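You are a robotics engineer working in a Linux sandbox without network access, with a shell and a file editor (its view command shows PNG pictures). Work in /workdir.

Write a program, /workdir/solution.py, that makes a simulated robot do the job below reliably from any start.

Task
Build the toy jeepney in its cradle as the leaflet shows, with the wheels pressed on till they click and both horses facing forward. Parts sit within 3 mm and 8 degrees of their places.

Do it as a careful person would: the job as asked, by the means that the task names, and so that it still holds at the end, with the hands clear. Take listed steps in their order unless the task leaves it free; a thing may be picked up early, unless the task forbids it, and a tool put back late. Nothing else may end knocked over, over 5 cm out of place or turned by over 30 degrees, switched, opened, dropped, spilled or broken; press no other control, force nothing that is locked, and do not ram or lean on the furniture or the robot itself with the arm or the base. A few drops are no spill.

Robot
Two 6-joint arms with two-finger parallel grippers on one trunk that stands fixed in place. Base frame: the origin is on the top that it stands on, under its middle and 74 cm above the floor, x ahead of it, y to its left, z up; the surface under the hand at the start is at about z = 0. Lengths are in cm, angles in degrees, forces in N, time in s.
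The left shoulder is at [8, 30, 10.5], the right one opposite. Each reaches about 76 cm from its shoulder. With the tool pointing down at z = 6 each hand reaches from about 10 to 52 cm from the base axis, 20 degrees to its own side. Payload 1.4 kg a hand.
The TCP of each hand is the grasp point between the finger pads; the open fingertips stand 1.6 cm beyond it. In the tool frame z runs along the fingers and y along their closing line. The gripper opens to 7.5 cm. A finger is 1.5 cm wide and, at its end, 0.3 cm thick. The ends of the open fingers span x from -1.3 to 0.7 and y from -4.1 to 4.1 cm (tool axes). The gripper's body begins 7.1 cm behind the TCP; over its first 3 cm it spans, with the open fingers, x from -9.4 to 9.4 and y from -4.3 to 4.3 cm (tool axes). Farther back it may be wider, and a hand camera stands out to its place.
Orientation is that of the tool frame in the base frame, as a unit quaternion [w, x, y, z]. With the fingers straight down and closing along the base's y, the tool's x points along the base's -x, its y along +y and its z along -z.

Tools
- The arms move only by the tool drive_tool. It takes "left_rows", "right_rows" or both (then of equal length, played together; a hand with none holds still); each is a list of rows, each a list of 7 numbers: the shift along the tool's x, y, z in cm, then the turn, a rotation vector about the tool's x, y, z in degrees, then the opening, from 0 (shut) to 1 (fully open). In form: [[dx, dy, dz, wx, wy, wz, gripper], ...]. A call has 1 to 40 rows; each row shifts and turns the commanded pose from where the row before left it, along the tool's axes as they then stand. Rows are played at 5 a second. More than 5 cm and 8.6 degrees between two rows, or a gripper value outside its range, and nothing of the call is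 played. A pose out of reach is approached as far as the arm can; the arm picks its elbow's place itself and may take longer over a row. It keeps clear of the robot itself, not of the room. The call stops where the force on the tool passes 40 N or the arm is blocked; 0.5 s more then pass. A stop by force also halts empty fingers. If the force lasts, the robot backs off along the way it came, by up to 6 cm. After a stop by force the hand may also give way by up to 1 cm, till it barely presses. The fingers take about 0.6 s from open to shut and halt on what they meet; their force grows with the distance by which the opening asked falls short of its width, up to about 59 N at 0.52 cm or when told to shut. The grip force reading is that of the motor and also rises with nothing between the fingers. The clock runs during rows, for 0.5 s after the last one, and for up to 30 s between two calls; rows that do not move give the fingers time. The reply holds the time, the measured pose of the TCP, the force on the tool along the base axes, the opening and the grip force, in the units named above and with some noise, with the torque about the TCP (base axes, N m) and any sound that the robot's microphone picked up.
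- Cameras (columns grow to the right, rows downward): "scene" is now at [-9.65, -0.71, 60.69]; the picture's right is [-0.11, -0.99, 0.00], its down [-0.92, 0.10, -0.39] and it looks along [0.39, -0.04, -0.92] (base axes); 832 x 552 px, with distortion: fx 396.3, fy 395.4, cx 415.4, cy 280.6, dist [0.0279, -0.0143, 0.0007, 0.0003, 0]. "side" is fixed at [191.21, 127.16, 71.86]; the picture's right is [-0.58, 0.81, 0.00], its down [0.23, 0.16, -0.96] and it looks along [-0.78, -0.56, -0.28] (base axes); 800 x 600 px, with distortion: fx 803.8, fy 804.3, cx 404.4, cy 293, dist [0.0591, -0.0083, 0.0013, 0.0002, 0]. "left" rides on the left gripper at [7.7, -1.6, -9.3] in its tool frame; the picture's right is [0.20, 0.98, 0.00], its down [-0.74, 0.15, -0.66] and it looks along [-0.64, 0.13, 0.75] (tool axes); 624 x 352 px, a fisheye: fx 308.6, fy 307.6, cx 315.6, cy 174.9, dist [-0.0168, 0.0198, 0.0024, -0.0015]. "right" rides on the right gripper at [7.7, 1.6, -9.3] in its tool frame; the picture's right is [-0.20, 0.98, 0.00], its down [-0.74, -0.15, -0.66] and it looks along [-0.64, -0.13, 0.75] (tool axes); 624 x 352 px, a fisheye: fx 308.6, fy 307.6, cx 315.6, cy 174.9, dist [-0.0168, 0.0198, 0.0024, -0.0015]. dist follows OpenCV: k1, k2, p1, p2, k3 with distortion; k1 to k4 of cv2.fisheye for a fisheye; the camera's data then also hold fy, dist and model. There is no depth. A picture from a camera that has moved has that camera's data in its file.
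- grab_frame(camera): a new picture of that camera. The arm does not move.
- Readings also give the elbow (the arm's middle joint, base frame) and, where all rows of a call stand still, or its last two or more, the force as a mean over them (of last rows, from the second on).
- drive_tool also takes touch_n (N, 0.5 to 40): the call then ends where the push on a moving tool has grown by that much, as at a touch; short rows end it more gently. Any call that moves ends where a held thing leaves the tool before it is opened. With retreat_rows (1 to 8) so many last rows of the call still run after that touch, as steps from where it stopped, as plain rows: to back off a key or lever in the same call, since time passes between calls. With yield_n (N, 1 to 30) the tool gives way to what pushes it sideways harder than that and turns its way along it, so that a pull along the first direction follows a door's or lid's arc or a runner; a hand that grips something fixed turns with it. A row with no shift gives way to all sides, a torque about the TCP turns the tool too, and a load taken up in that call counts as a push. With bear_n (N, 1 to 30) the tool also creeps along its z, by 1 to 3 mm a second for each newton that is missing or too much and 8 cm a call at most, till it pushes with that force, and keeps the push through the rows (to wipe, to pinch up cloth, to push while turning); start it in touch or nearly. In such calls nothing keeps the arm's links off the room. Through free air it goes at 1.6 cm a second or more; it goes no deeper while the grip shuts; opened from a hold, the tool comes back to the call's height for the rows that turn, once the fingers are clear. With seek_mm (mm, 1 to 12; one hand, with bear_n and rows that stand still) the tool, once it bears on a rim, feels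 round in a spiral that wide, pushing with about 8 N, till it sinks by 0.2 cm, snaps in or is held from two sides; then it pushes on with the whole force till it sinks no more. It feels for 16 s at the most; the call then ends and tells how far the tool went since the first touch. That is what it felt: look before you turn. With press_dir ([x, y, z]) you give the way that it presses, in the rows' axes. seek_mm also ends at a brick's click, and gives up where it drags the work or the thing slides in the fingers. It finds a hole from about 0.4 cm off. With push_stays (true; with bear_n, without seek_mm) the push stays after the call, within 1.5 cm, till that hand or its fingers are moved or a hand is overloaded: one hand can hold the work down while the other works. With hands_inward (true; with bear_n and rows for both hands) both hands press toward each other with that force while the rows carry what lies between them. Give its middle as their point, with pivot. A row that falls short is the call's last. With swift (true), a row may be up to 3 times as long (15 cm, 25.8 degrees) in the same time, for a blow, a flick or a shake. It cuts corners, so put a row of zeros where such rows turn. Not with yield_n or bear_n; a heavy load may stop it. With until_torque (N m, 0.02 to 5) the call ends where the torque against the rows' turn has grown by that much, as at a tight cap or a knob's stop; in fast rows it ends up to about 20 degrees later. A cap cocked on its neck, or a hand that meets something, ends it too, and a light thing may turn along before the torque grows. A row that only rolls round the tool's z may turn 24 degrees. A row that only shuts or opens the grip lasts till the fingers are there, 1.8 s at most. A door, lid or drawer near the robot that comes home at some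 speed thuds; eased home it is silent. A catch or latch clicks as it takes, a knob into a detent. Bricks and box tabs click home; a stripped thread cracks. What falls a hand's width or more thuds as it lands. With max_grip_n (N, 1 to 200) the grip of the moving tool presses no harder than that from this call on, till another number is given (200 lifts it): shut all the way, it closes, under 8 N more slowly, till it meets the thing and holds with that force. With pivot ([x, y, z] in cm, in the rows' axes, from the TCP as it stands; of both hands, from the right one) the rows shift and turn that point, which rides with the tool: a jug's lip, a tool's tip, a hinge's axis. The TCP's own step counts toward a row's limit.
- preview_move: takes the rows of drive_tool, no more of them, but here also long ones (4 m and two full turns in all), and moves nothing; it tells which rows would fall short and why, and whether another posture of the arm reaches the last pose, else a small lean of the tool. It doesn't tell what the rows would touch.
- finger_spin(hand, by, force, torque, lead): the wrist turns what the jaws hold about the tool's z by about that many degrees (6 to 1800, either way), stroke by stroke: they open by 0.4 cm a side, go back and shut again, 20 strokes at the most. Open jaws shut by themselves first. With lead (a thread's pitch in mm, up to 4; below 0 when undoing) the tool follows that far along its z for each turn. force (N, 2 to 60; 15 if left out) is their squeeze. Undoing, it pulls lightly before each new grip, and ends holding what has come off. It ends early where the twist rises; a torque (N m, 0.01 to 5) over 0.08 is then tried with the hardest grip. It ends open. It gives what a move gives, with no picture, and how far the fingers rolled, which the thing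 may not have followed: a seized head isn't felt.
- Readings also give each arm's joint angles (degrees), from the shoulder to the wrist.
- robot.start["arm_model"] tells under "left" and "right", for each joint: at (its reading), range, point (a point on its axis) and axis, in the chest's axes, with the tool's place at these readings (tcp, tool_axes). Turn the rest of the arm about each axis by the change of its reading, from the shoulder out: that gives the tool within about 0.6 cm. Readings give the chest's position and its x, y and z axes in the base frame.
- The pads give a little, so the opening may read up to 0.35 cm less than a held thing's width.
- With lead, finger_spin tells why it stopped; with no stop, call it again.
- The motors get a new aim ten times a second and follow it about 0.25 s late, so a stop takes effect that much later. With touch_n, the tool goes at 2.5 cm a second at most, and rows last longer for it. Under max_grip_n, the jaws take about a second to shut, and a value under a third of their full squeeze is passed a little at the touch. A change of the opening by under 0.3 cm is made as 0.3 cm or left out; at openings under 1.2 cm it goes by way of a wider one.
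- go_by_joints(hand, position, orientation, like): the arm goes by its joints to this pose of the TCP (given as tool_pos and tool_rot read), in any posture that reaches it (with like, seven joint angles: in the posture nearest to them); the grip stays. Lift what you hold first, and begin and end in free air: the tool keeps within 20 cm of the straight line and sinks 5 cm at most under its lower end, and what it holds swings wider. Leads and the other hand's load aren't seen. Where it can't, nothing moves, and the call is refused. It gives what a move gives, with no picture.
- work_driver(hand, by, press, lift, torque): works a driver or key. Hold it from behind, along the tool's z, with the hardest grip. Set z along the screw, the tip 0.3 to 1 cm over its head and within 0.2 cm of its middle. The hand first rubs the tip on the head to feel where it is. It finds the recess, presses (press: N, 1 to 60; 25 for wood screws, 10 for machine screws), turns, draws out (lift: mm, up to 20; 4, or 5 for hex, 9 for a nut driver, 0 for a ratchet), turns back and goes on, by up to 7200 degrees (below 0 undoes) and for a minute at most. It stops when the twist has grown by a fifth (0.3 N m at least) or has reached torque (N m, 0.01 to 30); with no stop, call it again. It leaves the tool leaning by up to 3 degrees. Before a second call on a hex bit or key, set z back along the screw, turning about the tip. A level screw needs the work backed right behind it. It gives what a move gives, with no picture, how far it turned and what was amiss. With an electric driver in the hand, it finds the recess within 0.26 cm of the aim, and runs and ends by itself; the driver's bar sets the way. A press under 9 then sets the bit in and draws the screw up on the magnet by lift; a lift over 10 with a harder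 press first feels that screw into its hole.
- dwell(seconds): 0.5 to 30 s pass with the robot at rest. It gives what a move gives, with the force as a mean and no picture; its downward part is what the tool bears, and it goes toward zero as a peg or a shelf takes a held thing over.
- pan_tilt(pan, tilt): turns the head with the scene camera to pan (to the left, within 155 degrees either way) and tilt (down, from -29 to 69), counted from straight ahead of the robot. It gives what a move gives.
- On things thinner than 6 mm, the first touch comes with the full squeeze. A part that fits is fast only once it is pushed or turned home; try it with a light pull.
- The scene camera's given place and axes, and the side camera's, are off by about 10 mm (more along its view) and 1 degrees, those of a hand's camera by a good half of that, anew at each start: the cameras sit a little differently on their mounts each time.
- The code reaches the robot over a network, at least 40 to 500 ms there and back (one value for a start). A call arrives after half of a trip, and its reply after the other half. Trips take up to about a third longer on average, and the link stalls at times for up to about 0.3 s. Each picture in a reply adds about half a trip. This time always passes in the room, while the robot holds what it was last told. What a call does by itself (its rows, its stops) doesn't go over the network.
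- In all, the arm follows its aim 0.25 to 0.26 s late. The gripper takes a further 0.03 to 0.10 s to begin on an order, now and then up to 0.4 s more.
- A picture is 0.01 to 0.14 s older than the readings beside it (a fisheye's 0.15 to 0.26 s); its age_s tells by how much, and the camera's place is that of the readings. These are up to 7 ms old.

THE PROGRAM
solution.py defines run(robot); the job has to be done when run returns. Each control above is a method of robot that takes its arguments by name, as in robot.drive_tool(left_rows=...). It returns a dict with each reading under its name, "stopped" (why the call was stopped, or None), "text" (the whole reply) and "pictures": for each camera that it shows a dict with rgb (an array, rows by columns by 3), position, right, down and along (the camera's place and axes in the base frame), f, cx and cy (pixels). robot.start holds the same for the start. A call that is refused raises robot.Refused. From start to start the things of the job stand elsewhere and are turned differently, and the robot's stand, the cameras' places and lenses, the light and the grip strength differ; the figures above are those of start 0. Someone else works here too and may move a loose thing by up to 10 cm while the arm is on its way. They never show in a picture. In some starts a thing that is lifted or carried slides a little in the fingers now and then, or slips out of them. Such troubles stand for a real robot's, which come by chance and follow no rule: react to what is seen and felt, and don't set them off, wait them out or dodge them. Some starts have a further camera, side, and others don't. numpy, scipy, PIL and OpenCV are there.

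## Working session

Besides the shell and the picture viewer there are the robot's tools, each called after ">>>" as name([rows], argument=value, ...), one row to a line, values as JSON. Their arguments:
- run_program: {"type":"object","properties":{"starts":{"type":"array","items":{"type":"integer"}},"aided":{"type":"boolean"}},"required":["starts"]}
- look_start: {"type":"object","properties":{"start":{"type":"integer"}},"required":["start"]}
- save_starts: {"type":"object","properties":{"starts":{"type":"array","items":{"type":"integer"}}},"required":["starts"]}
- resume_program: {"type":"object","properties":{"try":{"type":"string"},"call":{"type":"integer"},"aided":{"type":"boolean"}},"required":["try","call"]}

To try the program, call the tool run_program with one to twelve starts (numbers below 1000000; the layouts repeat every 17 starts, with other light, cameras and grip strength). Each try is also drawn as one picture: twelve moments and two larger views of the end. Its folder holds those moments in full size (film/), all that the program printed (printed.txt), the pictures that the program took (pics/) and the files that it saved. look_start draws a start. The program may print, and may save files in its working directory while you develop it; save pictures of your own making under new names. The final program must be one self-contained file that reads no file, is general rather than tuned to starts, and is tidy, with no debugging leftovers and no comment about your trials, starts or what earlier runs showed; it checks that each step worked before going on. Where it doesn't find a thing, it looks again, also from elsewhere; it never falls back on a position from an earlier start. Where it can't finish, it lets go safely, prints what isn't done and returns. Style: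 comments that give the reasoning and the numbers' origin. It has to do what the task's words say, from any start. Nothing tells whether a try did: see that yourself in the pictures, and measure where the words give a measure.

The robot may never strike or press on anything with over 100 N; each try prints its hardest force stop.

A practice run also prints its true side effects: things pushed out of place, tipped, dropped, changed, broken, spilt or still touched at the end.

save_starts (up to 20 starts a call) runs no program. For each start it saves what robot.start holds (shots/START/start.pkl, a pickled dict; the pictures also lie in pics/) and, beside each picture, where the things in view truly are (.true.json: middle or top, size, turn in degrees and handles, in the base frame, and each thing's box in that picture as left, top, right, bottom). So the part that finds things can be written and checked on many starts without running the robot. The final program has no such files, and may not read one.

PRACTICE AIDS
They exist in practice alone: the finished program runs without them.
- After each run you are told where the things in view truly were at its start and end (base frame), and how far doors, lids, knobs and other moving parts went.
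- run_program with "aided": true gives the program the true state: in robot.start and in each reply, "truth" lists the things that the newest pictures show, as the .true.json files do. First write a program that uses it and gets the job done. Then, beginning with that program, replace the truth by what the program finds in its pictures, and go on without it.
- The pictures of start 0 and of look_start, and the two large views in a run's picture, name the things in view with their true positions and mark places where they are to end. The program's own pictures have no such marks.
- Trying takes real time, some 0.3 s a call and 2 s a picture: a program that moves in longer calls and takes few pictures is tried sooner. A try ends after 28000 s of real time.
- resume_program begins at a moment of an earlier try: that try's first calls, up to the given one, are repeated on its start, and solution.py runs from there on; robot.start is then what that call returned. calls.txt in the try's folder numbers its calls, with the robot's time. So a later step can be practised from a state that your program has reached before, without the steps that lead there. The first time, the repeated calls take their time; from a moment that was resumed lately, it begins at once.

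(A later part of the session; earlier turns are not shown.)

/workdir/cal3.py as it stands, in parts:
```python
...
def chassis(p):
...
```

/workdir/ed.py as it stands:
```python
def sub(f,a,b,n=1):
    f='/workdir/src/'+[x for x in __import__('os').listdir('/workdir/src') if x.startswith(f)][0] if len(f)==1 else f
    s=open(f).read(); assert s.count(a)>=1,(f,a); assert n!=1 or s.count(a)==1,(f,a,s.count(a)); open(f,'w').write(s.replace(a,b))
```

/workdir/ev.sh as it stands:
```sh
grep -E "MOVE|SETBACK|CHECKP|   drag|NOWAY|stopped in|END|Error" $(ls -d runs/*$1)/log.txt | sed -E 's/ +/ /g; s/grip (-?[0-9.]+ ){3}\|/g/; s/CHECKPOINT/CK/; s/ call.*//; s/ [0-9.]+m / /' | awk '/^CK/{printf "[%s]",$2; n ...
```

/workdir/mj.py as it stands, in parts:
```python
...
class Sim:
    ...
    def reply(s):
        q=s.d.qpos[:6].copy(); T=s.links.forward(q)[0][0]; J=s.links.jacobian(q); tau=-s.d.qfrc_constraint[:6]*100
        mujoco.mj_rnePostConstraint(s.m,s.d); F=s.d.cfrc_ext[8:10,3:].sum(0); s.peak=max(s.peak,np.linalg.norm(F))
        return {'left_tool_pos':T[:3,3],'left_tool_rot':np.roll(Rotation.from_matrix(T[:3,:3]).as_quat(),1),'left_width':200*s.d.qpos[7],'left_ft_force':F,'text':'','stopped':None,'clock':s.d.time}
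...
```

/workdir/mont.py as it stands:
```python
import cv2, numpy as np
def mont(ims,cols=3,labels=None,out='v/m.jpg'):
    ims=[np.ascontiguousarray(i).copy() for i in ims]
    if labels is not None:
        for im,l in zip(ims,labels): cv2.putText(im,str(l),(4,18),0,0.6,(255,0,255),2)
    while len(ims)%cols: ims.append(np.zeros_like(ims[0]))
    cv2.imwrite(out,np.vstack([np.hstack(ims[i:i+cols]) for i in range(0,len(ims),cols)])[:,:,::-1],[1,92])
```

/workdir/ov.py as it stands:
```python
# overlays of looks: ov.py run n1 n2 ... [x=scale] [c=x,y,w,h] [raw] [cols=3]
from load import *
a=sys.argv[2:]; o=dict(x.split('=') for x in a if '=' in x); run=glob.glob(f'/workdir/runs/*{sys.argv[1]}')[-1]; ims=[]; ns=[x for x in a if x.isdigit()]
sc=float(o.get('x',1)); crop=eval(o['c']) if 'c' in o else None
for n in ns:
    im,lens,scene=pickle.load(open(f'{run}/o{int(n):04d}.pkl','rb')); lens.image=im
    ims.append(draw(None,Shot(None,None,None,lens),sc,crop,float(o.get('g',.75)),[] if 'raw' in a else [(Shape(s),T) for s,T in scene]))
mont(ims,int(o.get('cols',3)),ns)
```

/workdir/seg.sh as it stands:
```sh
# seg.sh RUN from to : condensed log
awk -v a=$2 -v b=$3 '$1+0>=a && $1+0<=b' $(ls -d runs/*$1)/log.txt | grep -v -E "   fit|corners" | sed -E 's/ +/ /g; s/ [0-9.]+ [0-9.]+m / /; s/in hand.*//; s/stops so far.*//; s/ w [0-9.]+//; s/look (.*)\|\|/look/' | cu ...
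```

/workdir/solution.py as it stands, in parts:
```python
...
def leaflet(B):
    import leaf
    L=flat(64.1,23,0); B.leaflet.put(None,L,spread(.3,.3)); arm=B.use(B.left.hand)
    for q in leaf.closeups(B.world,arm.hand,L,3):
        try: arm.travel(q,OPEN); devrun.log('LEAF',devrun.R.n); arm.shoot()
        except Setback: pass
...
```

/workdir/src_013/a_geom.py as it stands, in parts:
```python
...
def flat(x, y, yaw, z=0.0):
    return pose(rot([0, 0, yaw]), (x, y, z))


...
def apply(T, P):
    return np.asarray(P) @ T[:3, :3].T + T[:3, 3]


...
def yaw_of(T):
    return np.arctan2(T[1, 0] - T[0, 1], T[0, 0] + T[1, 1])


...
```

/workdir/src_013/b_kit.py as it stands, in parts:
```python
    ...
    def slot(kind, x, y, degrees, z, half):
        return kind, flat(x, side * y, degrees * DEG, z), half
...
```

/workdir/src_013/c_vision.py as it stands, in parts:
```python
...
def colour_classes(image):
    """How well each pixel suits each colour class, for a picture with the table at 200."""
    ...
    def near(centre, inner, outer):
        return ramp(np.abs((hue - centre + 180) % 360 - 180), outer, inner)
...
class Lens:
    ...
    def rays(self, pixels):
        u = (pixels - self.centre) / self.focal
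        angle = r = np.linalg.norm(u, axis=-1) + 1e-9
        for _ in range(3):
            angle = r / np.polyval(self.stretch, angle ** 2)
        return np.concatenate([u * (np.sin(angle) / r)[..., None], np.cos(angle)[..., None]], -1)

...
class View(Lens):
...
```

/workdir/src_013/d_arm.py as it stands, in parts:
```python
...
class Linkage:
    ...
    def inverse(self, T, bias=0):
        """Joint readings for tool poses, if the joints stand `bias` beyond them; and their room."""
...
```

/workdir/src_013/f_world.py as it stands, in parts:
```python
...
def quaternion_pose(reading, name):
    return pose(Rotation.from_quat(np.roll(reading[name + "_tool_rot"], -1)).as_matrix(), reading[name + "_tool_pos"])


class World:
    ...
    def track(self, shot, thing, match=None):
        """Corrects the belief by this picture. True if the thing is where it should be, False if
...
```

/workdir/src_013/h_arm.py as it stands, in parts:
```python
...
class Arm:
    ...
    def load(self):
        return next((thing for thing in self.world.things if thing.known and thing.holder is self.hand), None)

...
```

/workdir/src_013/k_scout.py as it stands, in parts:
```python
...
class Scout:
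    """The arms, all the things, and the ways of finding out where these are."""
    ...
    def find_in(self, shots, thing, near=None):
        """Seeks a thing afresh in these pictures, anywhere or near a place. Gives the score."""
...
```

```bash
cd /workdir; cat t46.py; cat load.py
```

```text
from load import *
D=pickle.load(open('wb.pkl','rb'))
for k,P in D.items():
  s=k[-2:]
  for hand in('left','right'):
    F=[];T=[]
    for h,p in P:
        if h!=hand: continue
        im=cv2.imdecode(p['rgb'],1).astype(float); L=Lens({**p,'rgb':np.zeros((352,624,3))})
        px=np.stack(np.meshgrid(np.arange(156)*4+1.5,np.arange(88)*4+1.5),-1); rays=L.rays(px)@np.array([p['right'],p['down'],p['along']])
        hit=np.array(p['position'])+rays*(p['position'][2]/np.maximum(-rays[...,2:],1e-3))
        disc=(np.linalg.norm(hit[...,:2]-(25,15),axis=2)<30)&L.shows(px)
        c=im[disc]
        if len(c)>2500 and p['position'][2]>25:
            c=c[np.ptp(c,axis=1)<.3*c.max(1)]; t=np.median(c[c[:,1]>np.percentile(c[:,1],50)],axis=0); T.append([t[0]/t[1],t[2]/t[1],t[1]])
        c=im[60:,35:120].reshape(-1,3); c=c[(c.max(1)<110)&(c.min(1)>25)&(np.ptp(c,axis=1)<.25*c.max(1))]
        f=np.median(c/c[:,1:2],axis=0); F.append([f[0],f[2]])
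    F=np.array(F);T=np.array(T)
    if hand=='left': print(s,hand[0],'table',np.median(T,0),np.std(T,0),'finger',np.median(F,0),F.std(0),'ratio',np.median(T,0)[:2]/np.median(F,0))
import glob,pickle,time,os,sys
TR={'print':False,'log':[]}
def trace(what,*a):
    if 'hook' in TR: TR['hook'](what,*a)
for f in sorted(glob.glob('/workdir/src/*.py')): exec(compile(open(f).read(),f,'exec'))
np.set_printoptions(precision=2,suppress=True,linewidth=170)
from mont import mont
def draw(world,shot,scale=1,crop=None,gam=.8,scene=None):
    if scene is None:
        shot.hand.stand_at(shot.q,shot.width); scene=world.scene(shot.hand)
    im=cv2.resize((255*np.clip(shot.view.image/255.,0,1)**gam).astype(np.uint8),None,fx=scale,fy=scale,interpolation=cv2.INTER_CUBIC)
    for j in range(len(scene)):
        e=Edges(shot.view,[scene[j]]+scene[:j]+scene[j+1:],3/scale,2000)
        q=np.rint((e.pixels+.5)*scale-.5).astype(int); im[q[:,1],q[:,0]]=(255,0,255)
    if crop: x,y,w,h=[int(c*scale) for c in crop]; im=im[y:y+h,x:x+w]
    return im
NAMES={'jeepney chassis':'chassis','jeepney leaflet':'leaflet','toy roof':'roof','toy bonnet':'bonnet','toy bench':'bench','route sign':'sign','parts board':'board','toy wheel':'wheel','side panel':'panel','toy horse':'horse','windscreen':'windscreen'}
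def survey(s):
    start=pickle.load(open(f'/workdir/shots/{s%17}/start.pkl','rb'))
    _,L=pickle.load(open(sorted(glob.glob(f'/workdir/runs/00[678]_start{s}/log.pkl'))[-1],'rb'))
    tr={}
    for h,r,g in L:
        for t in g['truth']: tr[NAMES.get(t['name']),tuple(t['centre'])]=t
    W=World(start); shots=[]
    for h,r,g in L:
        H=W.hands[h]; shots.append(Shot(H,H.links.inverse(quaternion_pose(r,h))[0][0],r[h+'_width'],View(g['pictures'][h])))
    return W,shots,tr
def true_world(s):
    """World with true poses"""
    import lay
    start=pickle.load(open(f'/workdir/shots/{s}/start.pkl','rb')); tr={}
    for t in lay.things(s): tr[NAMES.get(t['name']),tuple(t['centre'])]=t
    for f in glob.glob(f'/workdir/runs/00[467]_start{s}/log.pkl'):
        L=pickle.load(open(f,'rb'))
        for x in (L[1] if isinstance(L,tuple) else L):
            for t in x[-1].get('truth',[]): tr[NAMES.get(t['name']),tuple(t['centre'])]=t
    W=World(start); z=spread(.01,.01)
    for h,H in W.hands.items(): H.stand_at(np.radians([0,-20,90,80,0,0]),7.5)
    g=lambda k:[t for (kk,_),t in tr.items() if kk==k]
    t=g('chassis')[0]; C=flat(*t['centre'][:2],t['yaw']*DEG); W.add('chassis').put(None,C,z)
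    for t in g('panel'):
        side=1 if apply(inv(C),t['centre'])[1]>0 else -1
        b=W.add('left board' if side>0 else 'right board'); b.put(None,flat(*t['centre'][:2],t['yaw']*DEG)@shift(4,-4*side,0),z)
        for k,T,_ in board_slots(side)[:5 if side>0 else 4]: W.add(k).put(b,T,z)
    for t in g('leaflet')[:1]: W.add('leaflet').put(None,flat(*t['centre'][:2],(t['yaw']+90)*DEG),z)
    if not g('leaflet'): W.add('leaflet').put(None,C@shift(28,-2,0),z)
    for k in ('bench','bonnet','roof','sign'):
        for t in g(k): W.add(k).put(None,flat(*t['centre'][:2],t['yaw']*DEG,.8*(k=='sign' and s==5)),z)
    return W
```

```bash
cd /workdir; export OMP_NUM_THREADS=1 OPENBLAS_NUM_THREADS=1; cat > t57.py <<'E'
from load import *
D=pickle.load(open('wb.pkl','rb'))
for k,P in D.items():
  s=k[-2:]
  for hand in('left','right'):
    T=[];O=[]
    for h,p in P:
        if h!=hand: continue
        sp=cv2.imdecode(p['rgb'],1).astype(float).reshape(-1,3)+1; L=Lens({**p,'rgb':np.zeros((352,624,3))})
        px=np.stack(np.meshgrid(np.arange(156)*4+1.5,np.arange(88)*4+1.5),-1).reshape(-1,2); rays=L.rays(px)@np.array([p['right'],p['down'],p['along']])
        x,y,_=(np.array(p['position'])+rays*(p['position'][2]/np.maximum(-rays[...,2:],1e-3))).T
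        pale=sp[(abs(x-25)<20)&(abs(y-5)<40)&(np.ptp(sp,axis=1)<.3*sp.max(1))&(sp[:,1]>90)&(sp.max(1)<250)]
        if len(pale)>1000:
            pale=pale[pale[:,1]>=np.percentile(pale[:,1],40)]; c=pale/pale[:,1:2]
            T.append(np.median(c[c.sum(1)<=np.median(c.sum(1))],axis=0)[::2])
        r,g,b=sp.T; t=sp[(g>1.01*np.maximum(r,b))&(g<1.3*r)&(g>70)]
        if len(t)>100: t=np.median(t[t[:,1]>=np.percentile(t[:,1],60)],axis=0); O.append(t[::2]/t[1])
    T=np.array(T);O=np.array(O)
    if len(T) and (hand=='right' or k[5:8]=='013' or 1):
        run=np.array([np.median(T[:i+1],0) for i in range(len(T))])
        print(s,hand[0],len(T),np.median(T,0),'old',np.median(O,0) if len(O) else None,'worst running',np.abs(run-np.median(T,0)).max().round(2),end=' || ' if hand=='left' else '')
  print()
E
python t57.py
```

```text
t0 l 15 [0.9  0.89] old [0.91 0.9 ] worst running 0.01 || t0 r 4 [0.89 0.89] old [0.91 0.9 ] worst running 0.0
t1 l 12 [0.89 0.89] old [0.9  0.91] worst running 0.02 || t1 r 1 [0.88 0.9 ] old [0.88 0.91] worst running 0.0
10 l 13 [0.93 0.82] old [0.94 0.84] worst running 0.02 || 10 r 7 [0.91 0.82] old [0.94 0.84] worst running 0.01
13 l 15 [0.95 0.85] old [0.96 0.87] worst running 0.01 || 13 r 7 [0.9  0.86] old [0.92 0.88] worst running 0.02
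16 l 10 [0.93 0.87] old [0.94 0.89] worst running 0.02 || 16 r 1 [0.92 0.83] old [0.93 0.85] worst running 0.0
t2 l 10 [0.89 0.86] old [0.89 0.87] worst running 0.02 || t2 r 1 [0.89 0.81] old [0.89 0.82] worst running 0.0
t3 l 10 [0.89 0.92] old [0.91 0.94] worst running 0.02 || t3 r 2 [0.89 0.88] old [0.91 0.9 ] worst running 0.01
t4 l 16 [0.89 0.86] old [0.91 0.88] worst running 0.01 || t4 r 6 [0.94 0.82] old [0.95 0.84] worst running 0.02
t5 l 10 [0.89 0.87] old [0.91 0.9 ] worst running 0.0 || t5 r 1 [0.86 0.82] old [0.89 0.85] worst running 0.0
t6 l 17 [0.85 0.88] old [0.9  0.91] worst running 0.06 || 
t7 l 17 [0.96 0.85] old [0.97 0.86] worst running 0.01 || t7 r 7 [0.95 0.87] old [0.95 0.87] worst running 0.02
t8 l 12 [0.9  0.89] old [0.92 0.9 ] worst running 0.02 || t8 r 1 [0.84 0.88] old [0.85 0.89] worst running 0.0
17 l 16 [0.88 0.86] old [0.9  0.87] worst running 0.01 || 17 r 2 [0.86 0.86] old [0.89 0.89] worst running 0.0
18 l 13 [0.88 0.9 ] old [0.9  0.92] worst running 0.03 || 18 r 1 [0.85 0.9 ] old [0.85 0.91] worst running 0.0
19 l 11 [0.89 0.87] old [0.9  0.89] worst running 0.02 || 19 r 1 [0.87 0.83] old [0.88 0.84] worst running 0.0
20 l 12 [0.84 0.93] old [0.86 0.95] worst running 0.01 || 20 r 1 [0.83 0.9 ] old [0.83 0.9 ] worst running 0.0
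21 l 14 [0.89 0.9 ] old [0.9  0.91] worst running 0.01 || 21 r 4 [0.86 0.87] old [0.88 0.88] worst running 0.02
22 l 14 [0.85 0.91] old [0.88 0.93] worst running 0.01 || 22 r 2 [0.82 0.9 ] old [0.87 0.93] worst running 0.01
25 l 14 [0.9  0.86] old [0.92 0.87] worst running 0.01 || 25 r 1 [0.82 0.86] old [0.84 0.88] worst running 0.0
26 l 14 [0.95 0.87] old [0.95 0.89] worst running 0.01 || 26 r 1 [0.92 0.87] old [0.92 0.87] worst running 0.0
30 l 12 [0.86 0.89] old [0.9  0.92] worst running 0.01 || 30 r 1 [0.84 0.87] old [0.86 0.89] worst running 0.0
31 l 15 [0.85 0.93] old [0.87 0.94] worst running 0.02 || 31 r 14 [0.85 0.86] old [0.87 0.88] worst running 0.03
33 l 12 [0.9  0.92] old [0.91 0.93] worst running 0.02 || 33 r 1 [0.88 0.87] old [0.89 0.88] worst running 0.0
37 l 12 [0.9  0.89] old [0.92 0.91] worst running 0.03 || 37 r 12 [0.88 0.88] old [0.91 0.91] worst running 0.02
34 l 13 [0.88 0.92] old [0.9  0.93] worst running 0.01 || 34 r 8 [0.91 0.92] old [0.91 0.92] worst running 0.01
35 l 14 [0.9  0.84] old [0.93 0.86] worst running 0.01 || 35 r 2 [0.85 0.84] old [0.88 0.88] worst running 0.02
36 l 16 [0.85 0.92] old [0.87 0.93] worst running 0.03 || 36 r 1 [0.85 0.9 ] old [0.86 0.91] worst running 0.0
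38 l 14 [0.87 0.92] old [0.89 0.94] worst running 0.01 || 38 r 1 [0.85 0.9 ] old [0.86 0.9 ] worst running 0.0
39 l 16 [0.88 0.92] old [0.91 0.94] worst running 0.01 || 39 r 10 [0.84 0.93] old [0.87 0.95] worst running 0.02
41 l 15 [0.83 0.86] old [0.84 0.88] worst running 0.02 || 41 r 7 [0.91 0.8 ] old [0.92 0.81] worst running 0.02
42 l 16 [1.05 0.85] old [0.97 0.79] worst running 0.0 || 42 r 3 [0.9  0.86] old [0.91 0.88] worst running 0.02
43 l 15 [0.88 0.84] old [0.9  0.87] worst running 0.01 || 43 r 7 [0.91 0.82] old [0.93 0.84] worst running 0.03
47 l 13 [0.9  0.91] old [0.92 0.93] worst running 0.01 || 47 r 1 [0.89 0.89] old [0.91 0.91] worst running 0.0
48 l 16 [0.88 0.89] old [0.89 0.9 ] worst running 0.01 || 48 r 14 [0.98 0.82] old [0.98 0.83] worst running 0.03
50 l 15 [0.92 0.87] old [0.95 0.88] worst running 0.03 || 50 r 1 [0.9  0.86] old [0.9  0.87] worst running 0.0
54 l 17 [0.86 0.84] old [0.88 0.85] worst running 0.02 || 54 r 1 [0.87 0.79] old [0.88 0.79] worst running 0.0
```

```bash
cd /workdir; export OMP_NUM_THREADS=1 OPENBLAS_NUM_THREADS=1; grep -n "\.lens\|View(" *.py src/*.py | grep -v "^t[0-9]" | cut -c1-140 | head -20; cat ed.py; sed -n 1,200p fake.py | grep -n "def \|pictures" | cut -c1-170
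```

```text
cal1.py:6:V=[View(g['pictures']['left']) for r,g in L]
devrun.py:39:        pickle.dump((shot.view.image.clip(0,255).astype(np.uint8),shot.hand.lens,[(sh.solids,T) for sh,T in B.world.scene(shot.
ds.py:25:        yield s,n,(lambda pic=pic: View(dict(pic,rgb=cv2.imdecode(pic['rgb'],1)))),Lens(dict(pic,rgb=np.zeros((352,624,3)))),sc,tr
fake.py:15:        x,y=np.meshgrid(np.arange(624.),np.arange(352.)); s.px=np.stack([x,y],-1).reshape(-1,2); s.rays={h:H.lens.rays(s.px) for 
leaf.py:9:        q,room=hand.postures(C@inv(hand.camera.local)); S=np.einsum('nji,npj->npi',C[:,:3,:3],P-C[:,None,:3,3]); px=hand.lens.proj
leaf.py:10:        ok=(room>.05)&hand.lens.shows(px,12).all(1)&(s@nrm<-.6); score=np.linalg.norm(px[:,1]-px[:,7],axis=1)**.7*np.linalg.norm(
load.py:26:        H=W.hands[h]; shots.append(Shot(H,H.links.inverse(quaternion_pose(r,h))[0][0],r[h+'_width'],View(g['pictures'][h])))
src/c_vision.py:67:class View(Lens):
src/f_world.py:34:            hand.name, hand.lens = name, Lens(picture)
src/h_arm.py:149:        return Shot(self.hand, self.q, self.width, View(reply["pictures"][self.name]))
def sub(f,a,b,n=1):
    f='/workdir/src/'+[x for x in __import__('os').listdir('/workdir/src') if x.startswith(f)][0] if len(f)==1 else f
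    s=open(f).read(); assert s.count(a)>=1,(f,a); assert n!=1 or s.count(a)==1,(f,a,s.count(a)); open(f,'w').write(s.replace(a,b))
9:    def __init__(s,k,seed=0,slip=0,move=0):
21:    def ev(s,*a): m=' '.join(map(str,a)); s.events.append(f'{s.t:.0f}:'+m); log('   SIM',m)
22:    def held(s,H): return next((t for t in s.W.things if t.holder is H),None)
23:    def near_seat(s,p,P):
29:    def drop(s,p,why):
35:    def row(s,h,r):
99:    def truth(s): return [dict(name=BACK.get(t.kind,'parts board'),centre=[*(apply(t.pose,t.shape.centre) if t.kind!='chassis' else [*t.pose[:2,3],3.8])],yaw=yaw_of(t.
100:    def drive_tool(s,**a):
108:    def grab_frame(s,camera):
113:        return {'text':'taken','truth':s.truth(),'pictures':{camera:dict(s.start['pictures'][camera],rgb=im.clip(0,255).astype(np.uint8))}}
114:    def report(s):
```

```bash
cd /workdir; export OMP_NUM_THREADS=1 OPENBLAS_NUM_THREADS=1; cat > e1.py <<'E'
from ed import sub
sub('c','TABLE_TINT = np.array([0.91, 1, 0.92])','TABLE_TINT = np.array([0.895, 1, 0.905])     # the pale green of the table, with no colour cast')
sub('c','''    def __init__(self, picture):
        super().__init__(picture)
        # Exposure and colour cast vary; the lit part of the pale green table sets them right.
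        image = picture["rgb"].astype(np.float32)
        spots = cv2.GaussianBlur(image, (0, 0), 2)[::4, ::4].reshape(-1, 3)
        red, green, blue = spots.T
        table = spots[(green > 1.01 * np.maximum(red, blue)) & (green < 1.3 * red) & (green > 70)]
        if len(table) > 100:
            lit = np.median(table[table[:, 1] >= np.percentile(table[:, 1], 60)], axis=0)
            image *= (200 / lit[1] * np.clip(TABLE_TINT * lit[1] / lit, 0.9, 1.1)).astype(np.float32)
        self.image = image
        self.classes = {0: colour_classes(self.image)}
''','''    """A picture whose colour cast and exposure have been set right by the table. A camera keeps its
    cast, so `tints` gathers the table's colour in all its pictures."""

    def __init__(self, picture, tints):
        super().__init__(picture)
        spots = cv2.GaussianBlur(picture["rgb"], (0, 0), 2)[::4, ::4].reshape(-1, 3) + 1.0
        pixels = np.stack(np.meshgrid(*(np.arange(0, n, 4) for n in self.size)), -1).reshape(-1, 2)
        rays = self.rays(pixels) @ np.array([picture["right"], picture["down"], picture["along"]])
        x, y, _ = (picture["position"] + rays * picture["position"][2] / np.maximum(-rays[:, 2:], 1e-3)).T
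        # Right in front of the robot, what is pale and lit is table or paper; the table is greener.
        pale = spots[(abs(x - 25) < 20) & (abs(y) < 45) & (spots.min(1) > 0.7 * spots.max(1)) & (abs(spots[:, 1] - 170) < 80)]
        if len(pale) > 1000:
            lit = (pale / pale[:, 1:2])[pale[:, 1] >= np.percentile(pale[:, 1], 40)]
            tints.append(np.median(lit[lit.sum(1) <= np.median(lit.sum(1))], axis=0))
        balance = TABLE_TINT / np.median(tints or [TABLE_TINT], axis=0)
        red, green, blue = (spots * balance).T
        table = green[(green > 1.03 * np.maximum(red, blue)) & (green < 1.3 * red) & (green > 70)]
        gain = 200 / np.percentile(table, 80) if len(table) > 100 else 1
        self.image = (picture["rgb"] * gain * balance).astype(np.float32)
        self.classes = {0: colour_classes(self.image)}
''')
sub('c','PAPER: near(25, 35, 55)','PAPER: near(30, 45, 70)')
sub('f','''            hand.name, hand.lens = name, Lens(picture)
''','''            hand.name, hand.tints = name, []
            View(picture, hand.tints)
''')
sub('h','View(reply["pictures"][self.name]))','View(reply["pictures"][self.name], self.hand.tints))')
# the right board's third slot
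sub('b','''            slot("windscreen", 9.5, -3.0, 0, BOARD_TOP, (0.5, 3.2))]''','''            slot("windscreen" if side > 0 else "sign", 9.5, -3.0, 0, BOARD_TOP, (0.5, 3.2 if side > 0 else 2.74))]''')
sub('k','''        # Only the left board carries a windscreen.
''','''        # The sign's slot in the right board is empty.
''')
E
python e1.py; cat >> load.py <<'E'
_wi=World.__init__
def _wi2(s,start):
    _wi(s,start)
    for n,h in s.hands.items(): h.lens=Lens(start['pictures'][n])
World.__init__=_wi2
_vi=View.__init__
View.__init__=lambda s,p,t=None:_vi(s,p,[] if t is None else t)
E
python ov.py 013_start36 426 x=3 c=430,0,150,130 2>&1 | tail -1
```

```text
(no output)
```

View /workdir/v/m.jpg

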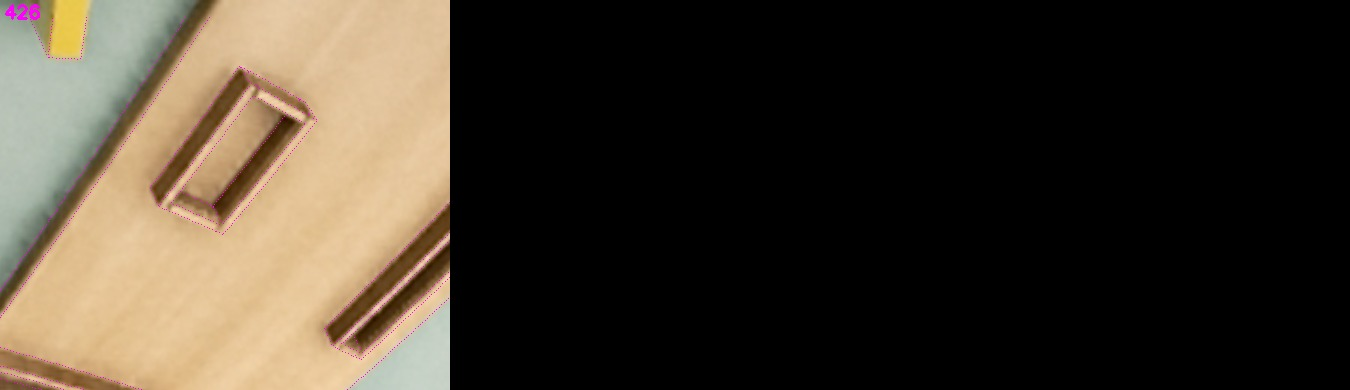

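```bash
cd /workdir; export OMP_NUM_THREADS=1 OPENBLAS_NUM_THREADS=1; cat > mksv.py <<'E'
# survey pictures of all runs -> sv/NAME.pkl
import glob,pickle,os,cv2
os.makedirs('sv',exist_ok=True)
for d in sorted(glob.glob('runs/01[1-9]_*')):
    name=d[5:8]+'_'+d.split('start')[1]
    if os.path.exists(f'sv/{name}.pkl'): continue
    f=open(d+'/rec.pkl','rb'); start=pickle.load(f)[2]; L=[]; last=start; tr={}
    if 'arm_model' not in start: continue
    start['pictures']={k:v for k,v in start['pictures'].items() if k in('left','right')}
    try:
        while len(L)<8:
            k,a,r=pickle.load(f)
            if k=='grab_frame':
                L.append(({k:v for k,v in last.items() if k.startswith('left')},r['pictures'][a['camera']]))
                for t in r.get('truth',[]): tr[t['name'],tuple(t['centre'])]=t
            else: last=r
    except EOFError: continue
    if tr: pickle.dump((start,L,list(tr.values())),open(f'sv/{name}.pkl','wb'))
E
python mksv.py; ls sv | wc -l; du -sh sv; df -h /workdir | tail -1
cat > t58.py <<'E'
import sys,glob,types
from load import *
def scout(f):
    start,L,tr=pickle.load(open(f,'rb')); S=Scout(types.SimpleNamespace(start=start)); H=S.left.hand
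    shots=[Shot(H,H.links.inverse(quaternion_pose(r,'left'))[0][0],r['left_width'],View(p,H.tints)) for r,p in L]
    for k in (2,3,1,4): S.world.track(shots[k],H)
    return S,shots,tr
if __name__=='__main__':
  for f in sorted(glob.glob('sv/*.pkl'))[int(sys.argv[1])::int(sys.argv[2])]:
    S,shots,tr=scout(f); t0=time.time()
    sc=[S.find_in(shots,t) for t in (S.chassis,*S.boards.values())]
    ch=[t for t in tr if 'chassis' in t['name']][0]; C=flat(*ch['centre'][:2],ch['yaw']*DEG)
    lf=[t for t in tr if 'leaflet' in t['name']]
    s=S.find_in(shots,S.leaflet); T=inv(S.chassis.pose)@S.leaflet.pose if s else np.eye(4)
    print(f[3:-4],np.array(sc),f'leaflet {s:.2f}',T[:2,3].round(1),round(yaw_of(T)/DEG),'true',lf and apply(inv(C),lf[0]['centre'])[:2].round(1),flush=True)
E
(python t58.py 0 2 > o1.txt & python t58.py 1 2 > o2.txt; wait); sort o1.txt o2.txt
```

```text
36
227M	sv
/dev/vda        252G   10G   72G  13% /
011_0 [0.7  0.75 0.68] leaflet 0.99 [26.9 -6.7] 1 true [26.4 -6.1]
011_1 [0.78 0.76 0.62] leaflet 1.01 [29.4  1.2] -2 true [29.   1.3]
011_10 [0.73 0.71 0.75] leaflet 0.97 [30.  -5.1] 0 true [29.6 -5.1]
011_13 [0.73 0.59 0.54] leaflet 0.59 [29.6 -2.2] -5 true []
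011_16 [0.72 0.54 0.65] leaflet 0.84 [29.8 -4.8] 1 true [29.4 -4.7]
011_2 [0.76 0.62 0.77] leaflet 1.01 [27.8 -7.9] 1 true [27.5 -8. ]
011_3 [0.74 0.61 0.67] leaflet 0.93 [29.1 -8.1] -2 true [28.6 -8.1]
011_4 [0.73 0.62 0.67] leaflet 1.02 [28.  -4.3] 1 true []
011_5 [0.71 0.63 0.76] leaflet 1.00 [26.7 -1. ] 1 true []
011_6 [0.66 0.76 0.65] leaflet 0.68 [30.2 -8.4] 0 true [29.8 -8.3]
011_7 [0.61 0.56 0.64] leaflet 0.46 [28.3 11.3] 1 true []
011_8 [0.74 0.56 0.6 ] leaflet 0.94 [28.2 -3. ] 0 true [27.9 -3.2]
012_17 [0.63 0.64 0.69] leaflet 1.01 [26.8 -6.1] 0 true [26.4 -6.1]
012_18 [0.71 0.63 0.68] leaflet 0.99 [29.3  1.4] -2 true [29.   1.3]
012_19 [0.72 0.57 0.7 ] leaflet 0.97 [27.7 -7.9] 2 true [27.5 -8. ]
012_20 [0.79 0.63 0.68] leaflet 0.94 [29.  -8.1] -2 true [28.6 -8.1]
012_21 [0.73 0.55 0.62] leaflet 0.98 [27.9 -4.3] 2 true []
012_22 [0.67 0.52 0.64] leaflet 1.01 [26.5 -0.9] 1 true []
012_25 [0.71 0.6  0.71] leaflet 0.94 [28.4 -3.1] 0 true [27.9 -3.2]
012_26 [0.68 0.57 0.62] leaflet 0.97 [30.1 -1.8] -2 true []
012_30 [0.69 0.63 0.56] leaflet 1.04 [28.8 -1.8] -5 true []
012_31 [0.67 0.67 0.66] leaflet 1.00 [28.5  0.7] -3 true [28.1  0.8]
012_33 [0.76 0.57 0.62] leaflet 0.99 [29.8 -4.5] 1 true [29.4 -4.7]
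012_37 [0.76 0.67 0.72] leaflet 0.98 [29.  -8.1] -3 true [28.6 -8.1]
013_34 [0.64 0.61 0.65] leaflet 0.80 [26.9 -6.7] 1 true [26.4 -6.1]
013_35 [0.71 0.76 0.6 ] leaflet 1.01 [29.3  1.5] -2 true [29.   1.3]
013_36 [0.78 0.61 0.75] leaflet 1.00 [27.9 -7.9] 2 true [27.5 -8. ]
013_38 [0.76 0.62 0.73] leaflet 1.00 [28.  -4.3] 2 true []
013_39 [0.71 0.64 0.76] leaflet 1.03 [26.8 -0.9] 1 true []
013_41 [0.7  0.75 0.68] leaflet 1.04 [27.9  1.1] 1 true []
013_42 [0.68 0.57 0.57] leaflet 0.85 [28.5 -3.3] 0 true [27.9 -3.2]
013_43 [0.73 0.58 0.68] leaflet 1.02 [30.3 -1.7] -2 true []
013_47 [0.74 0.61 0.58] leaflet 1.03 [28.9 -1.8] -5 true []
013_48 [0.71 0.69 0.74] leaflet 1.05 [28.6  0.6] -3 true [28.1  0.8]
013_50 [0.75 0.59 0.64] leaflet 1.01 [29.7 -4.6] 0 true [29.4 -4.7]
013_54 [0.79 0.66 0.74] leaflet 0.99 [28.9 -8.2] -3 true [28.6 -8.1]
```

```bash
cd /workdir; export OMP_NUM_THREADS=1 OPENBLAS_NUM_THREADS=1; grep -H "stopped in" runs/01[123]_*/log.txt | sed -E 's/ +/ /g; s/lag.*F/F/; s/\(the readings[^)]*\)//' | cut -c6-250; cat > t59.py <<'E'
import sys,pickle,glob
for run,a,b in (('012_start17',17,24),('013_start34',17,23)):
    f=open(f'runs/{run}/rec.pkl','rb')
    for n in range(b+1):
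        k,x,r=pickle.load(f)
        if n>=a and k=='drive_tool':
            h=list(x)[0][:-5]; print(run,n,h,len(x[h+'_rows']),r[h+'_tool_pos'],r[h+'_joint angles'],r[h+'_ft_force'],bool(r['stopped']))
E
python t59.py
```

```text
011_start0/log.txt: 93 217.7 13.0m r rows 2 F 0 -5 14 w 3.92 stopped in row 2 (right hand): the force on the tool passed its limit at 42 N ; the commanded pose is now the measured one stops so far: 1, the hardest at 42 N stopped in row 2 (right 
011_start0/log.txt: 98 225.4 13.7m r rows 2 F 2 -2 14 w 3.93 stopped in row 2 (right hand): the force on the tool passed its limit at 43 N ; the commanded pose is now the measured one stops so far: 2, the hardest at 43 N stopped in row 2 (right 
011_start0/log.txt: 105 236.5 14.9m r rows 7 F -0 -2 5 w 3.93 stopped in row 5 (right hand): the force on the tool passed its limit at 42 N ; the commanded pose is now the measured one stops so far: 3, the hardest at 43 N stopped in row 5 (right
012_start17/log.txt: 124 279.9 27.7m r rows 5 F 1 1 16 w 3.96 stopped in row 2 (right hand): the force on the tool passed its limit at 42 N ; the commanded pose is now the measured one stops so far: 1, the hardest at 42 N stopped in row 2 (right
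012_start37/log.txt: 120 333.5 26.7m l rows 35 F 2 -4 9 w 7.46 stopped in row 22 (left hand): the force on the tool passed its limit at 53 N ; the commanded pose is now the measured one stops so far: 1, the hardest at 53 N stopped in row 22 (lef
013_start34/log.txt: 34 100.7 7.1m r rows 22 F 0 -2 5 w 7.5 stopped in row 19 (right hand): the force on the tool passed its limit at 46 N ; the commanded pose is now the measured one stops so far: 1, the hardest at 46 N stopped in row 19 (right
013_start50/log.txt: 212 307.4 26.9m l rows 5 F 4 0 0 w 4.23 stopped in row 5 (left hand): the force on the tool passed its limit at 40 N ; the commanded pose is now the measured one stops so far: 1, the hardest at 40 N stopped in row 5 (left ha
012_start17 17 left 4 [21.26, 6.56, 32.2] [71.9, -18.1, 0.0, 84.3, 79.7, 100.0, -95.1] [-0.3, -0.9, -0.5] False
012_start17 19 right 19 [-10.02, -46.17, 27.43] [-134.6, -19.9, 0.0, 88.0, 79.2, 90.2, -0.4] [-0.2, 0.7, 0.6] False
012_start17 20 left 16 [23.24, 3.2, 9.04] [58.5, 23.4, 0.0, 84.8, 75.1, 91.9, -1.9] [-0.9, 1.3, 0.4] False
012_start17 22 left 16 [25.23, -4.34, 13.68] [54.9, 9.9, 0.0, 93.6, 60.1, 91.3, 97.8] [3.1, -4.0, 1.9] False
012_start17 24 left 27 [37.44, -4.93, 13.75] [53.6, 26.3, 0.0, 72.4, 64.0, 91.0, -101.2] [-4.0, 3.7, -2.3] False
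013_start34 17 left 4 [21.12, 6.53, 32.19] [72.2, -18.4, 0.0, 84.5, 79.5, 100.0, -95.0] [0.5, -1.9, 3.9] False
013_start34 19 left 20 [17.41, 10.41, 27.39] [59.8, -20.4, 0.0, 88.5, 78.9, 90.0, -0.5] [-0.3, -2.8, 3.2] False
013_start34 20 right 27 [-8.82, -26.13, 9.82] [165.2, -11.7, 0.0, 122.2, 74.3, 90.1, 1.0] [0.7, -1.1, 0.9] False
013_start34 22 right 15 [-7.84, -26.87, 10.13] [151.1, -23.6, 0.0, 128.8, 81.3, 91.5, 85.7] [-0.4, -0.8, -1.6] False
```

```bash
cd /workdir; bash ev.sh 012_start17 | head -12;  bash seg.sh 012_start17 117 128 150; bash ev.sh 013_start34 | head; bash ev.sh 012_start37 | grep -B3 -A2 "stopped in"
```

```text
[6] 43 116.4 MOVE windscreen left cost 0.6 g 127.3 127.3 -0.0 skew 0 0 0 to chassis
[8] 61 147.2 MOVE panel left cost 2.1 g 0.0 150.0 0.0 skew 0 0 0 to chassis
[9] 81 190.2 MOVE panel left cost 0.5 g 0.0 160.0 0.0 skew 0 0 0 to chassis
[10] 104 225.9 MOVE roof right cost 6.3 g 0.0 170.0 0.0 skew 0 0 0 to table
 124 279.9 r rows 5 lag 0.00 0.00 0.00 | 0.0 0.0 0.0 F 1 1 16 w 3.96 stopped in row 2 (right hand): the force on the tool passed its limit at 42 N (th
 126 282.3 MOVE roof left cost 1.4 g 0.0 160.0 0.0 skew 0 0 0 to chassis
[11] 162 344.9 MOVE sign left cost 6.5 g 110.4 110.4 -29.6 skew 8 0 0 to roof
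END real 2178.504759788513 cpu 115.970286775
 117 r rows 40 lag 0.03 0.11 0.09 | -0.2 -0.1 0.3 F -2 -8 -6 
 118 r rows 5 lag 0.24 0.11 -0.11 | -0.3 0.3 0.3 F 1 4 1 
 119 look true -20.9 -6.4 6.4 yaw 20 err -0.75 0.24 -0.77
 120 r rows 7 lag 0.43 0.49 0.90 | -0.0 0.5 0.2 F -0 1 18 
 121 r rows 3 lag 0.53 1.04 1.31 | -1.0 0.7 0.3 F -1 -0 28 
 122 r rows 2 lag 0.56 1.54 1.55 | -2.3 -0.0 0.5 F -1 -6 32 
 123 r rows 2 lag 0.52 2.03 1.74 | -3.2 -0.8 0.6 F -1 -3 38 
 124 r rows 5 lag 0.00 0.00 0.00 | 0.0 0.0 0.0 F 1 1 16 stopped in row 2 (right hand): the force on the tool passed its limit at 42 N (the readings ar
 125 r rows 8 lag -0.16 -0.07 -0.83 | -0.3 -0.1 0.5 F 1 -4 -1 
 126 look true -21.1 -6.9 3.7 yaw 20 err -0.84 0.17 -0.67
 126 LEFT roof 0.17 -0.62 1.60 | -2.5 -12.8 0.8
 126 MOVE roof left cost 1.4 grip 0.90 0.00 2.96 | 0.0 160.0 0.0 skew 0 0 0 to chassis
 127 r rows 30 lag -0.23 0.37 -0.20 | 0.5 0.2 0.5 F 2 3 -4 
 128 l rows 20 lag 0.07 -0.46 -0.07 | 0.4 -0.4 -0.4 F 1 -1 2 
 34 100.7 r rows 22 lag 0.00 0.00 0.00 | 0.0 0.0 0.0 F 0 -2 5 w 7.5 stopped in row 19 (right hand): the force on the tool passed its limit at 46 N (th
[0] 68 193.8 SETBACK there is no way to bring the wheel to its place
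 84 266.1 SETBACK there is no way to bring the wheel to its place
 98 315.0 SETBACK there is no way to bring the wheel to its place
END real 1312.6259219646454 cpu 108.617260075
 56 124.5 MOVE horse left cost 16.5 g 97.5 97.5 -45.5 skew 0 0 0 to table
 77 180.2 SETBACK the horse does not sit right
 113 306.1 SETBACK the horse was not found
 120 333.5 l rows 35 lag 0.00 0.00 0.00 | 0.0 0.0 0.0 F 2 -4 9 w 7.46 stopped in row 22 (left hand): the force on the tool passed its limit at 53 N (t
 146 422.2 SETBACK the horse was not found
 184 567.5 SETBACK the horse was not found
```

```bash
cd /workdir; export OMP_NUM_THREADS=1 OPENBLAS_NUM_THREADS=1; bash seg.sh 012_start17 104 116 150 | grep -v " rows "; ls runs/012_start17/o01[012]*; python ov.py 012_start17 111 116 119 126 cols=2
```

```text
 104 look true 4.2 3.5 7.9 yaw 0 err -0.07 0.07 -0.08
 104 LEFT panel 0.01 0.07 -0.04 | -0.0 0.2 -0.0
 104 MOVE roof right cost 6.3 grip 1.05 0.00 3.02 | 0.0 170.0 0.0 skew 0 0 0 to table
 108 look true -10.1 -44.6 1.5 yaw -105 err -0.23 0.11 -0.05
 110 look true -10.1 -44.6 1.5 yaw -105 err -0.23 0.12 -0.05
 112 look true -10.1 -44.6 1.5 yaw -105 err -0.23 0.12 -0.05
 114 gripped 3.92 of 3.86 off 0.07 0.02 0.00 | 0.0 0.2 -0.3
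 116 look true -10.2 -44.7 2.8 yaw -105 err -0.19 0.14 -0.01
runs/012_start17/o0102.pkl
runs/012_start17/o0104.pkl
runs/012_start17/o0108.pkl
runs/012_start17/o0110.pkl
runs/012_start17/o0112.pkl
runs/012_start17/o0116.pkl
runs/012_start17/o0119.pkl
runs/012_start17/o0126.pkl
runs/012_start17/o0129.pklTraceback (most recent call last):
  File "/workdir/ov.py", line 6, in <module>
    im,lens,scene=pickle.load(open(f'{run}/o{int(n):04d}.pkl','rb')); lens.image=im
                              ~~~~^^^^^^^^^^^^^^^^^^^^^^^^^^^^^^^^^
FileNotFoundError: [Errno 2] No such file or directory: '/workdir/runs/012_start17/o0111.pkl'
```

View /workdir/v/m.jpg

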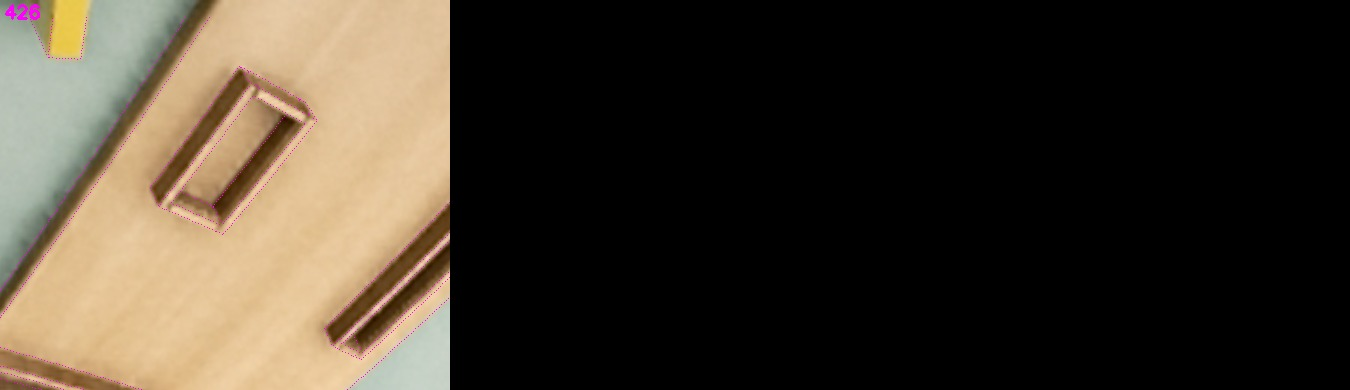

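```bash
cd /workdir; export OMP_NUM_THREADS=1 OPENBLAS_NUM_THREADS=1; python ov.py 012_start17 119 126 129 cols=2 && echo ok
```

```text
ok
```

View /workdir/v/m.jpg

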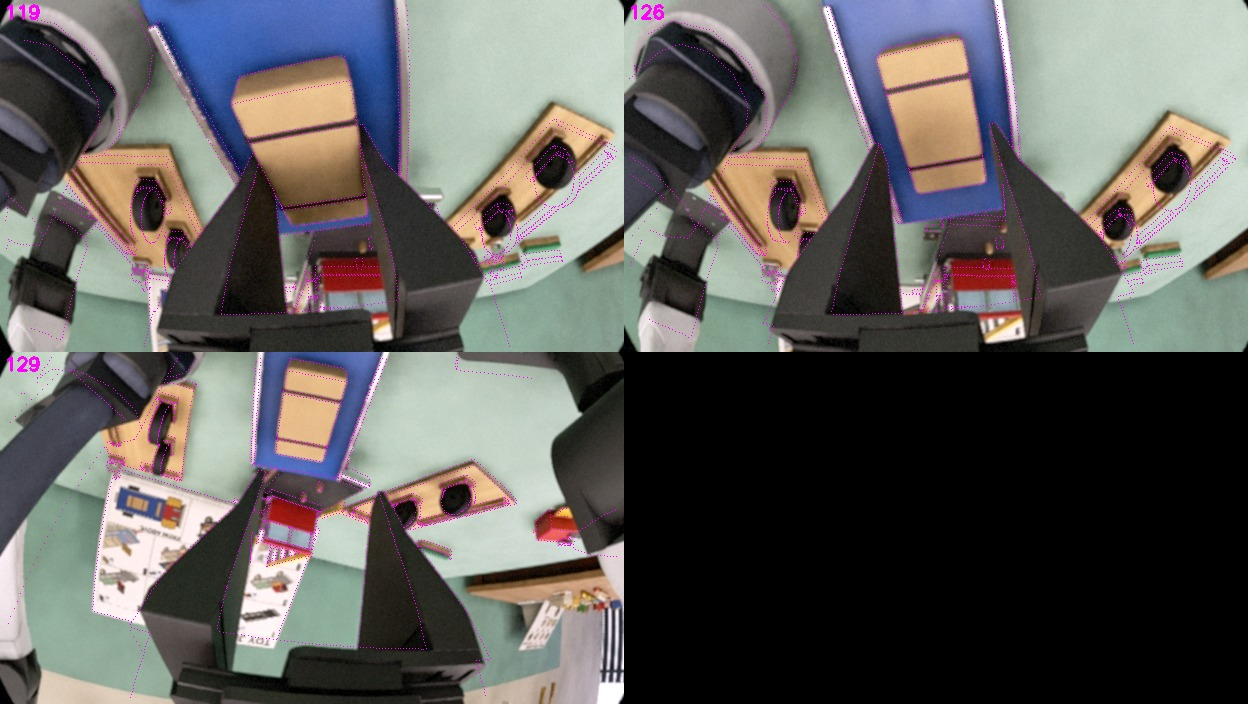

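```bash
cd /workdir; export OMP_NUM_THREADS=1 OPENBLAS_NUM_THREADS=1; cat > t60.py <<'E'
import numpy as np
def ramp(x,a,b): return np.clip((x-a)/(b-a),0,1)
def hole(misses,sight,play,s0,s1,soft):
    t=np.random.default_rng(0).standard_t(4,(250,3)); t=np.vstack([t,-t]); spots=s0*t[:,:2]+s1*t[:,2:]*sight
    d=lambda P:np.linalg.norm(spots[:,None]-P,axis=2)
    chance=np.prod(1-soft*ramp(d(np.array(misses)),1.3*play,.7*play),axis=1)
    key=(s0,s1,play)
    if key not in C: C[key]=ramp(d(spots),1.6*play,.4*play)
    return spots[(C[key]@chance).argmax()]
C={}
for s0,s1,soft,g in [(.1,.15,.8,.6),(.07,.1,.8,.6),(.07,.1,.9,.6),(.1,.15,.95,.6),(.15,.15,.95,.6),(.1,.15,.9,.4),(.1,.15,.9,.8)]:
    out=[]
    for err,sig,true_play in((.07,.1,.14),(.07,.15,.14),(.2,.1,.14),(.2,.05,.14),(.3,.1,.18)):
        r=np.random.default_rng(1); N=[]
        for _ in range(300):
            h=r.normal(0,err,2)*(1,.6); bias=r.normal(0,.15,2); lead=np.zeros(2); aside=np.zeros(2); M=[]
            for k in range(24):
                c=aside+lead+bias+r.normal(0,sig,2)*.8
                if np.linalg.norm(c-h)<true_play: break
                M.append(c); lead+=g*(aside-c); aside=hole(M,np.array([.8,0]),.15,s0,s1,soft)
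            N.append(k+1)
        N=np.array(N); out.append(f'{N.mean():4.1f} {np.mean(N>16):.2f}')
    print(s0,s1,soft,g,' | '.join(out))
E
python t60.py
```

```text
0.1 0.15 0.8 0.6  2.6 0.00 |  3.7 0.00 |  5.2 0.07 |  5.0 0.06 |  7.1 0.11
0.07 0.1 0.8 0.6  2.4 0.00 |  3.4 0.00 |  5.7 0.09 |  5.3 0.06 |  8.3 0.19
0.07 0.1 0.9 0.6  2.5 0.00 |  3.5 0.01 |  5.8 0.07 |  5.1 0.04 |  7.3 0.15
0.1 0.15 0.95 0.6  2.6 0.00 |  3.6 0.00 |  5.4 0.08 |  4.7 0.02 |  6.6 0.08
0.15 0.15 0.95 0.6  3.0 0.02 |  3.6 0.01 |  5.8 0.08 |  5.1 0.06 |  7.0 0.12
0.1 0.15 0.9 0.4  2.5 0.00 |  3.3 0.00 |  5.5 0.06 |  4.9 0.02 |  7.4 0.14
0.1 0.15 0.9 0.8  2.6 0.00 |  3.4 0.00 |  5.6 0.07 |  5.0 0.05 |  7.4 0.14
```

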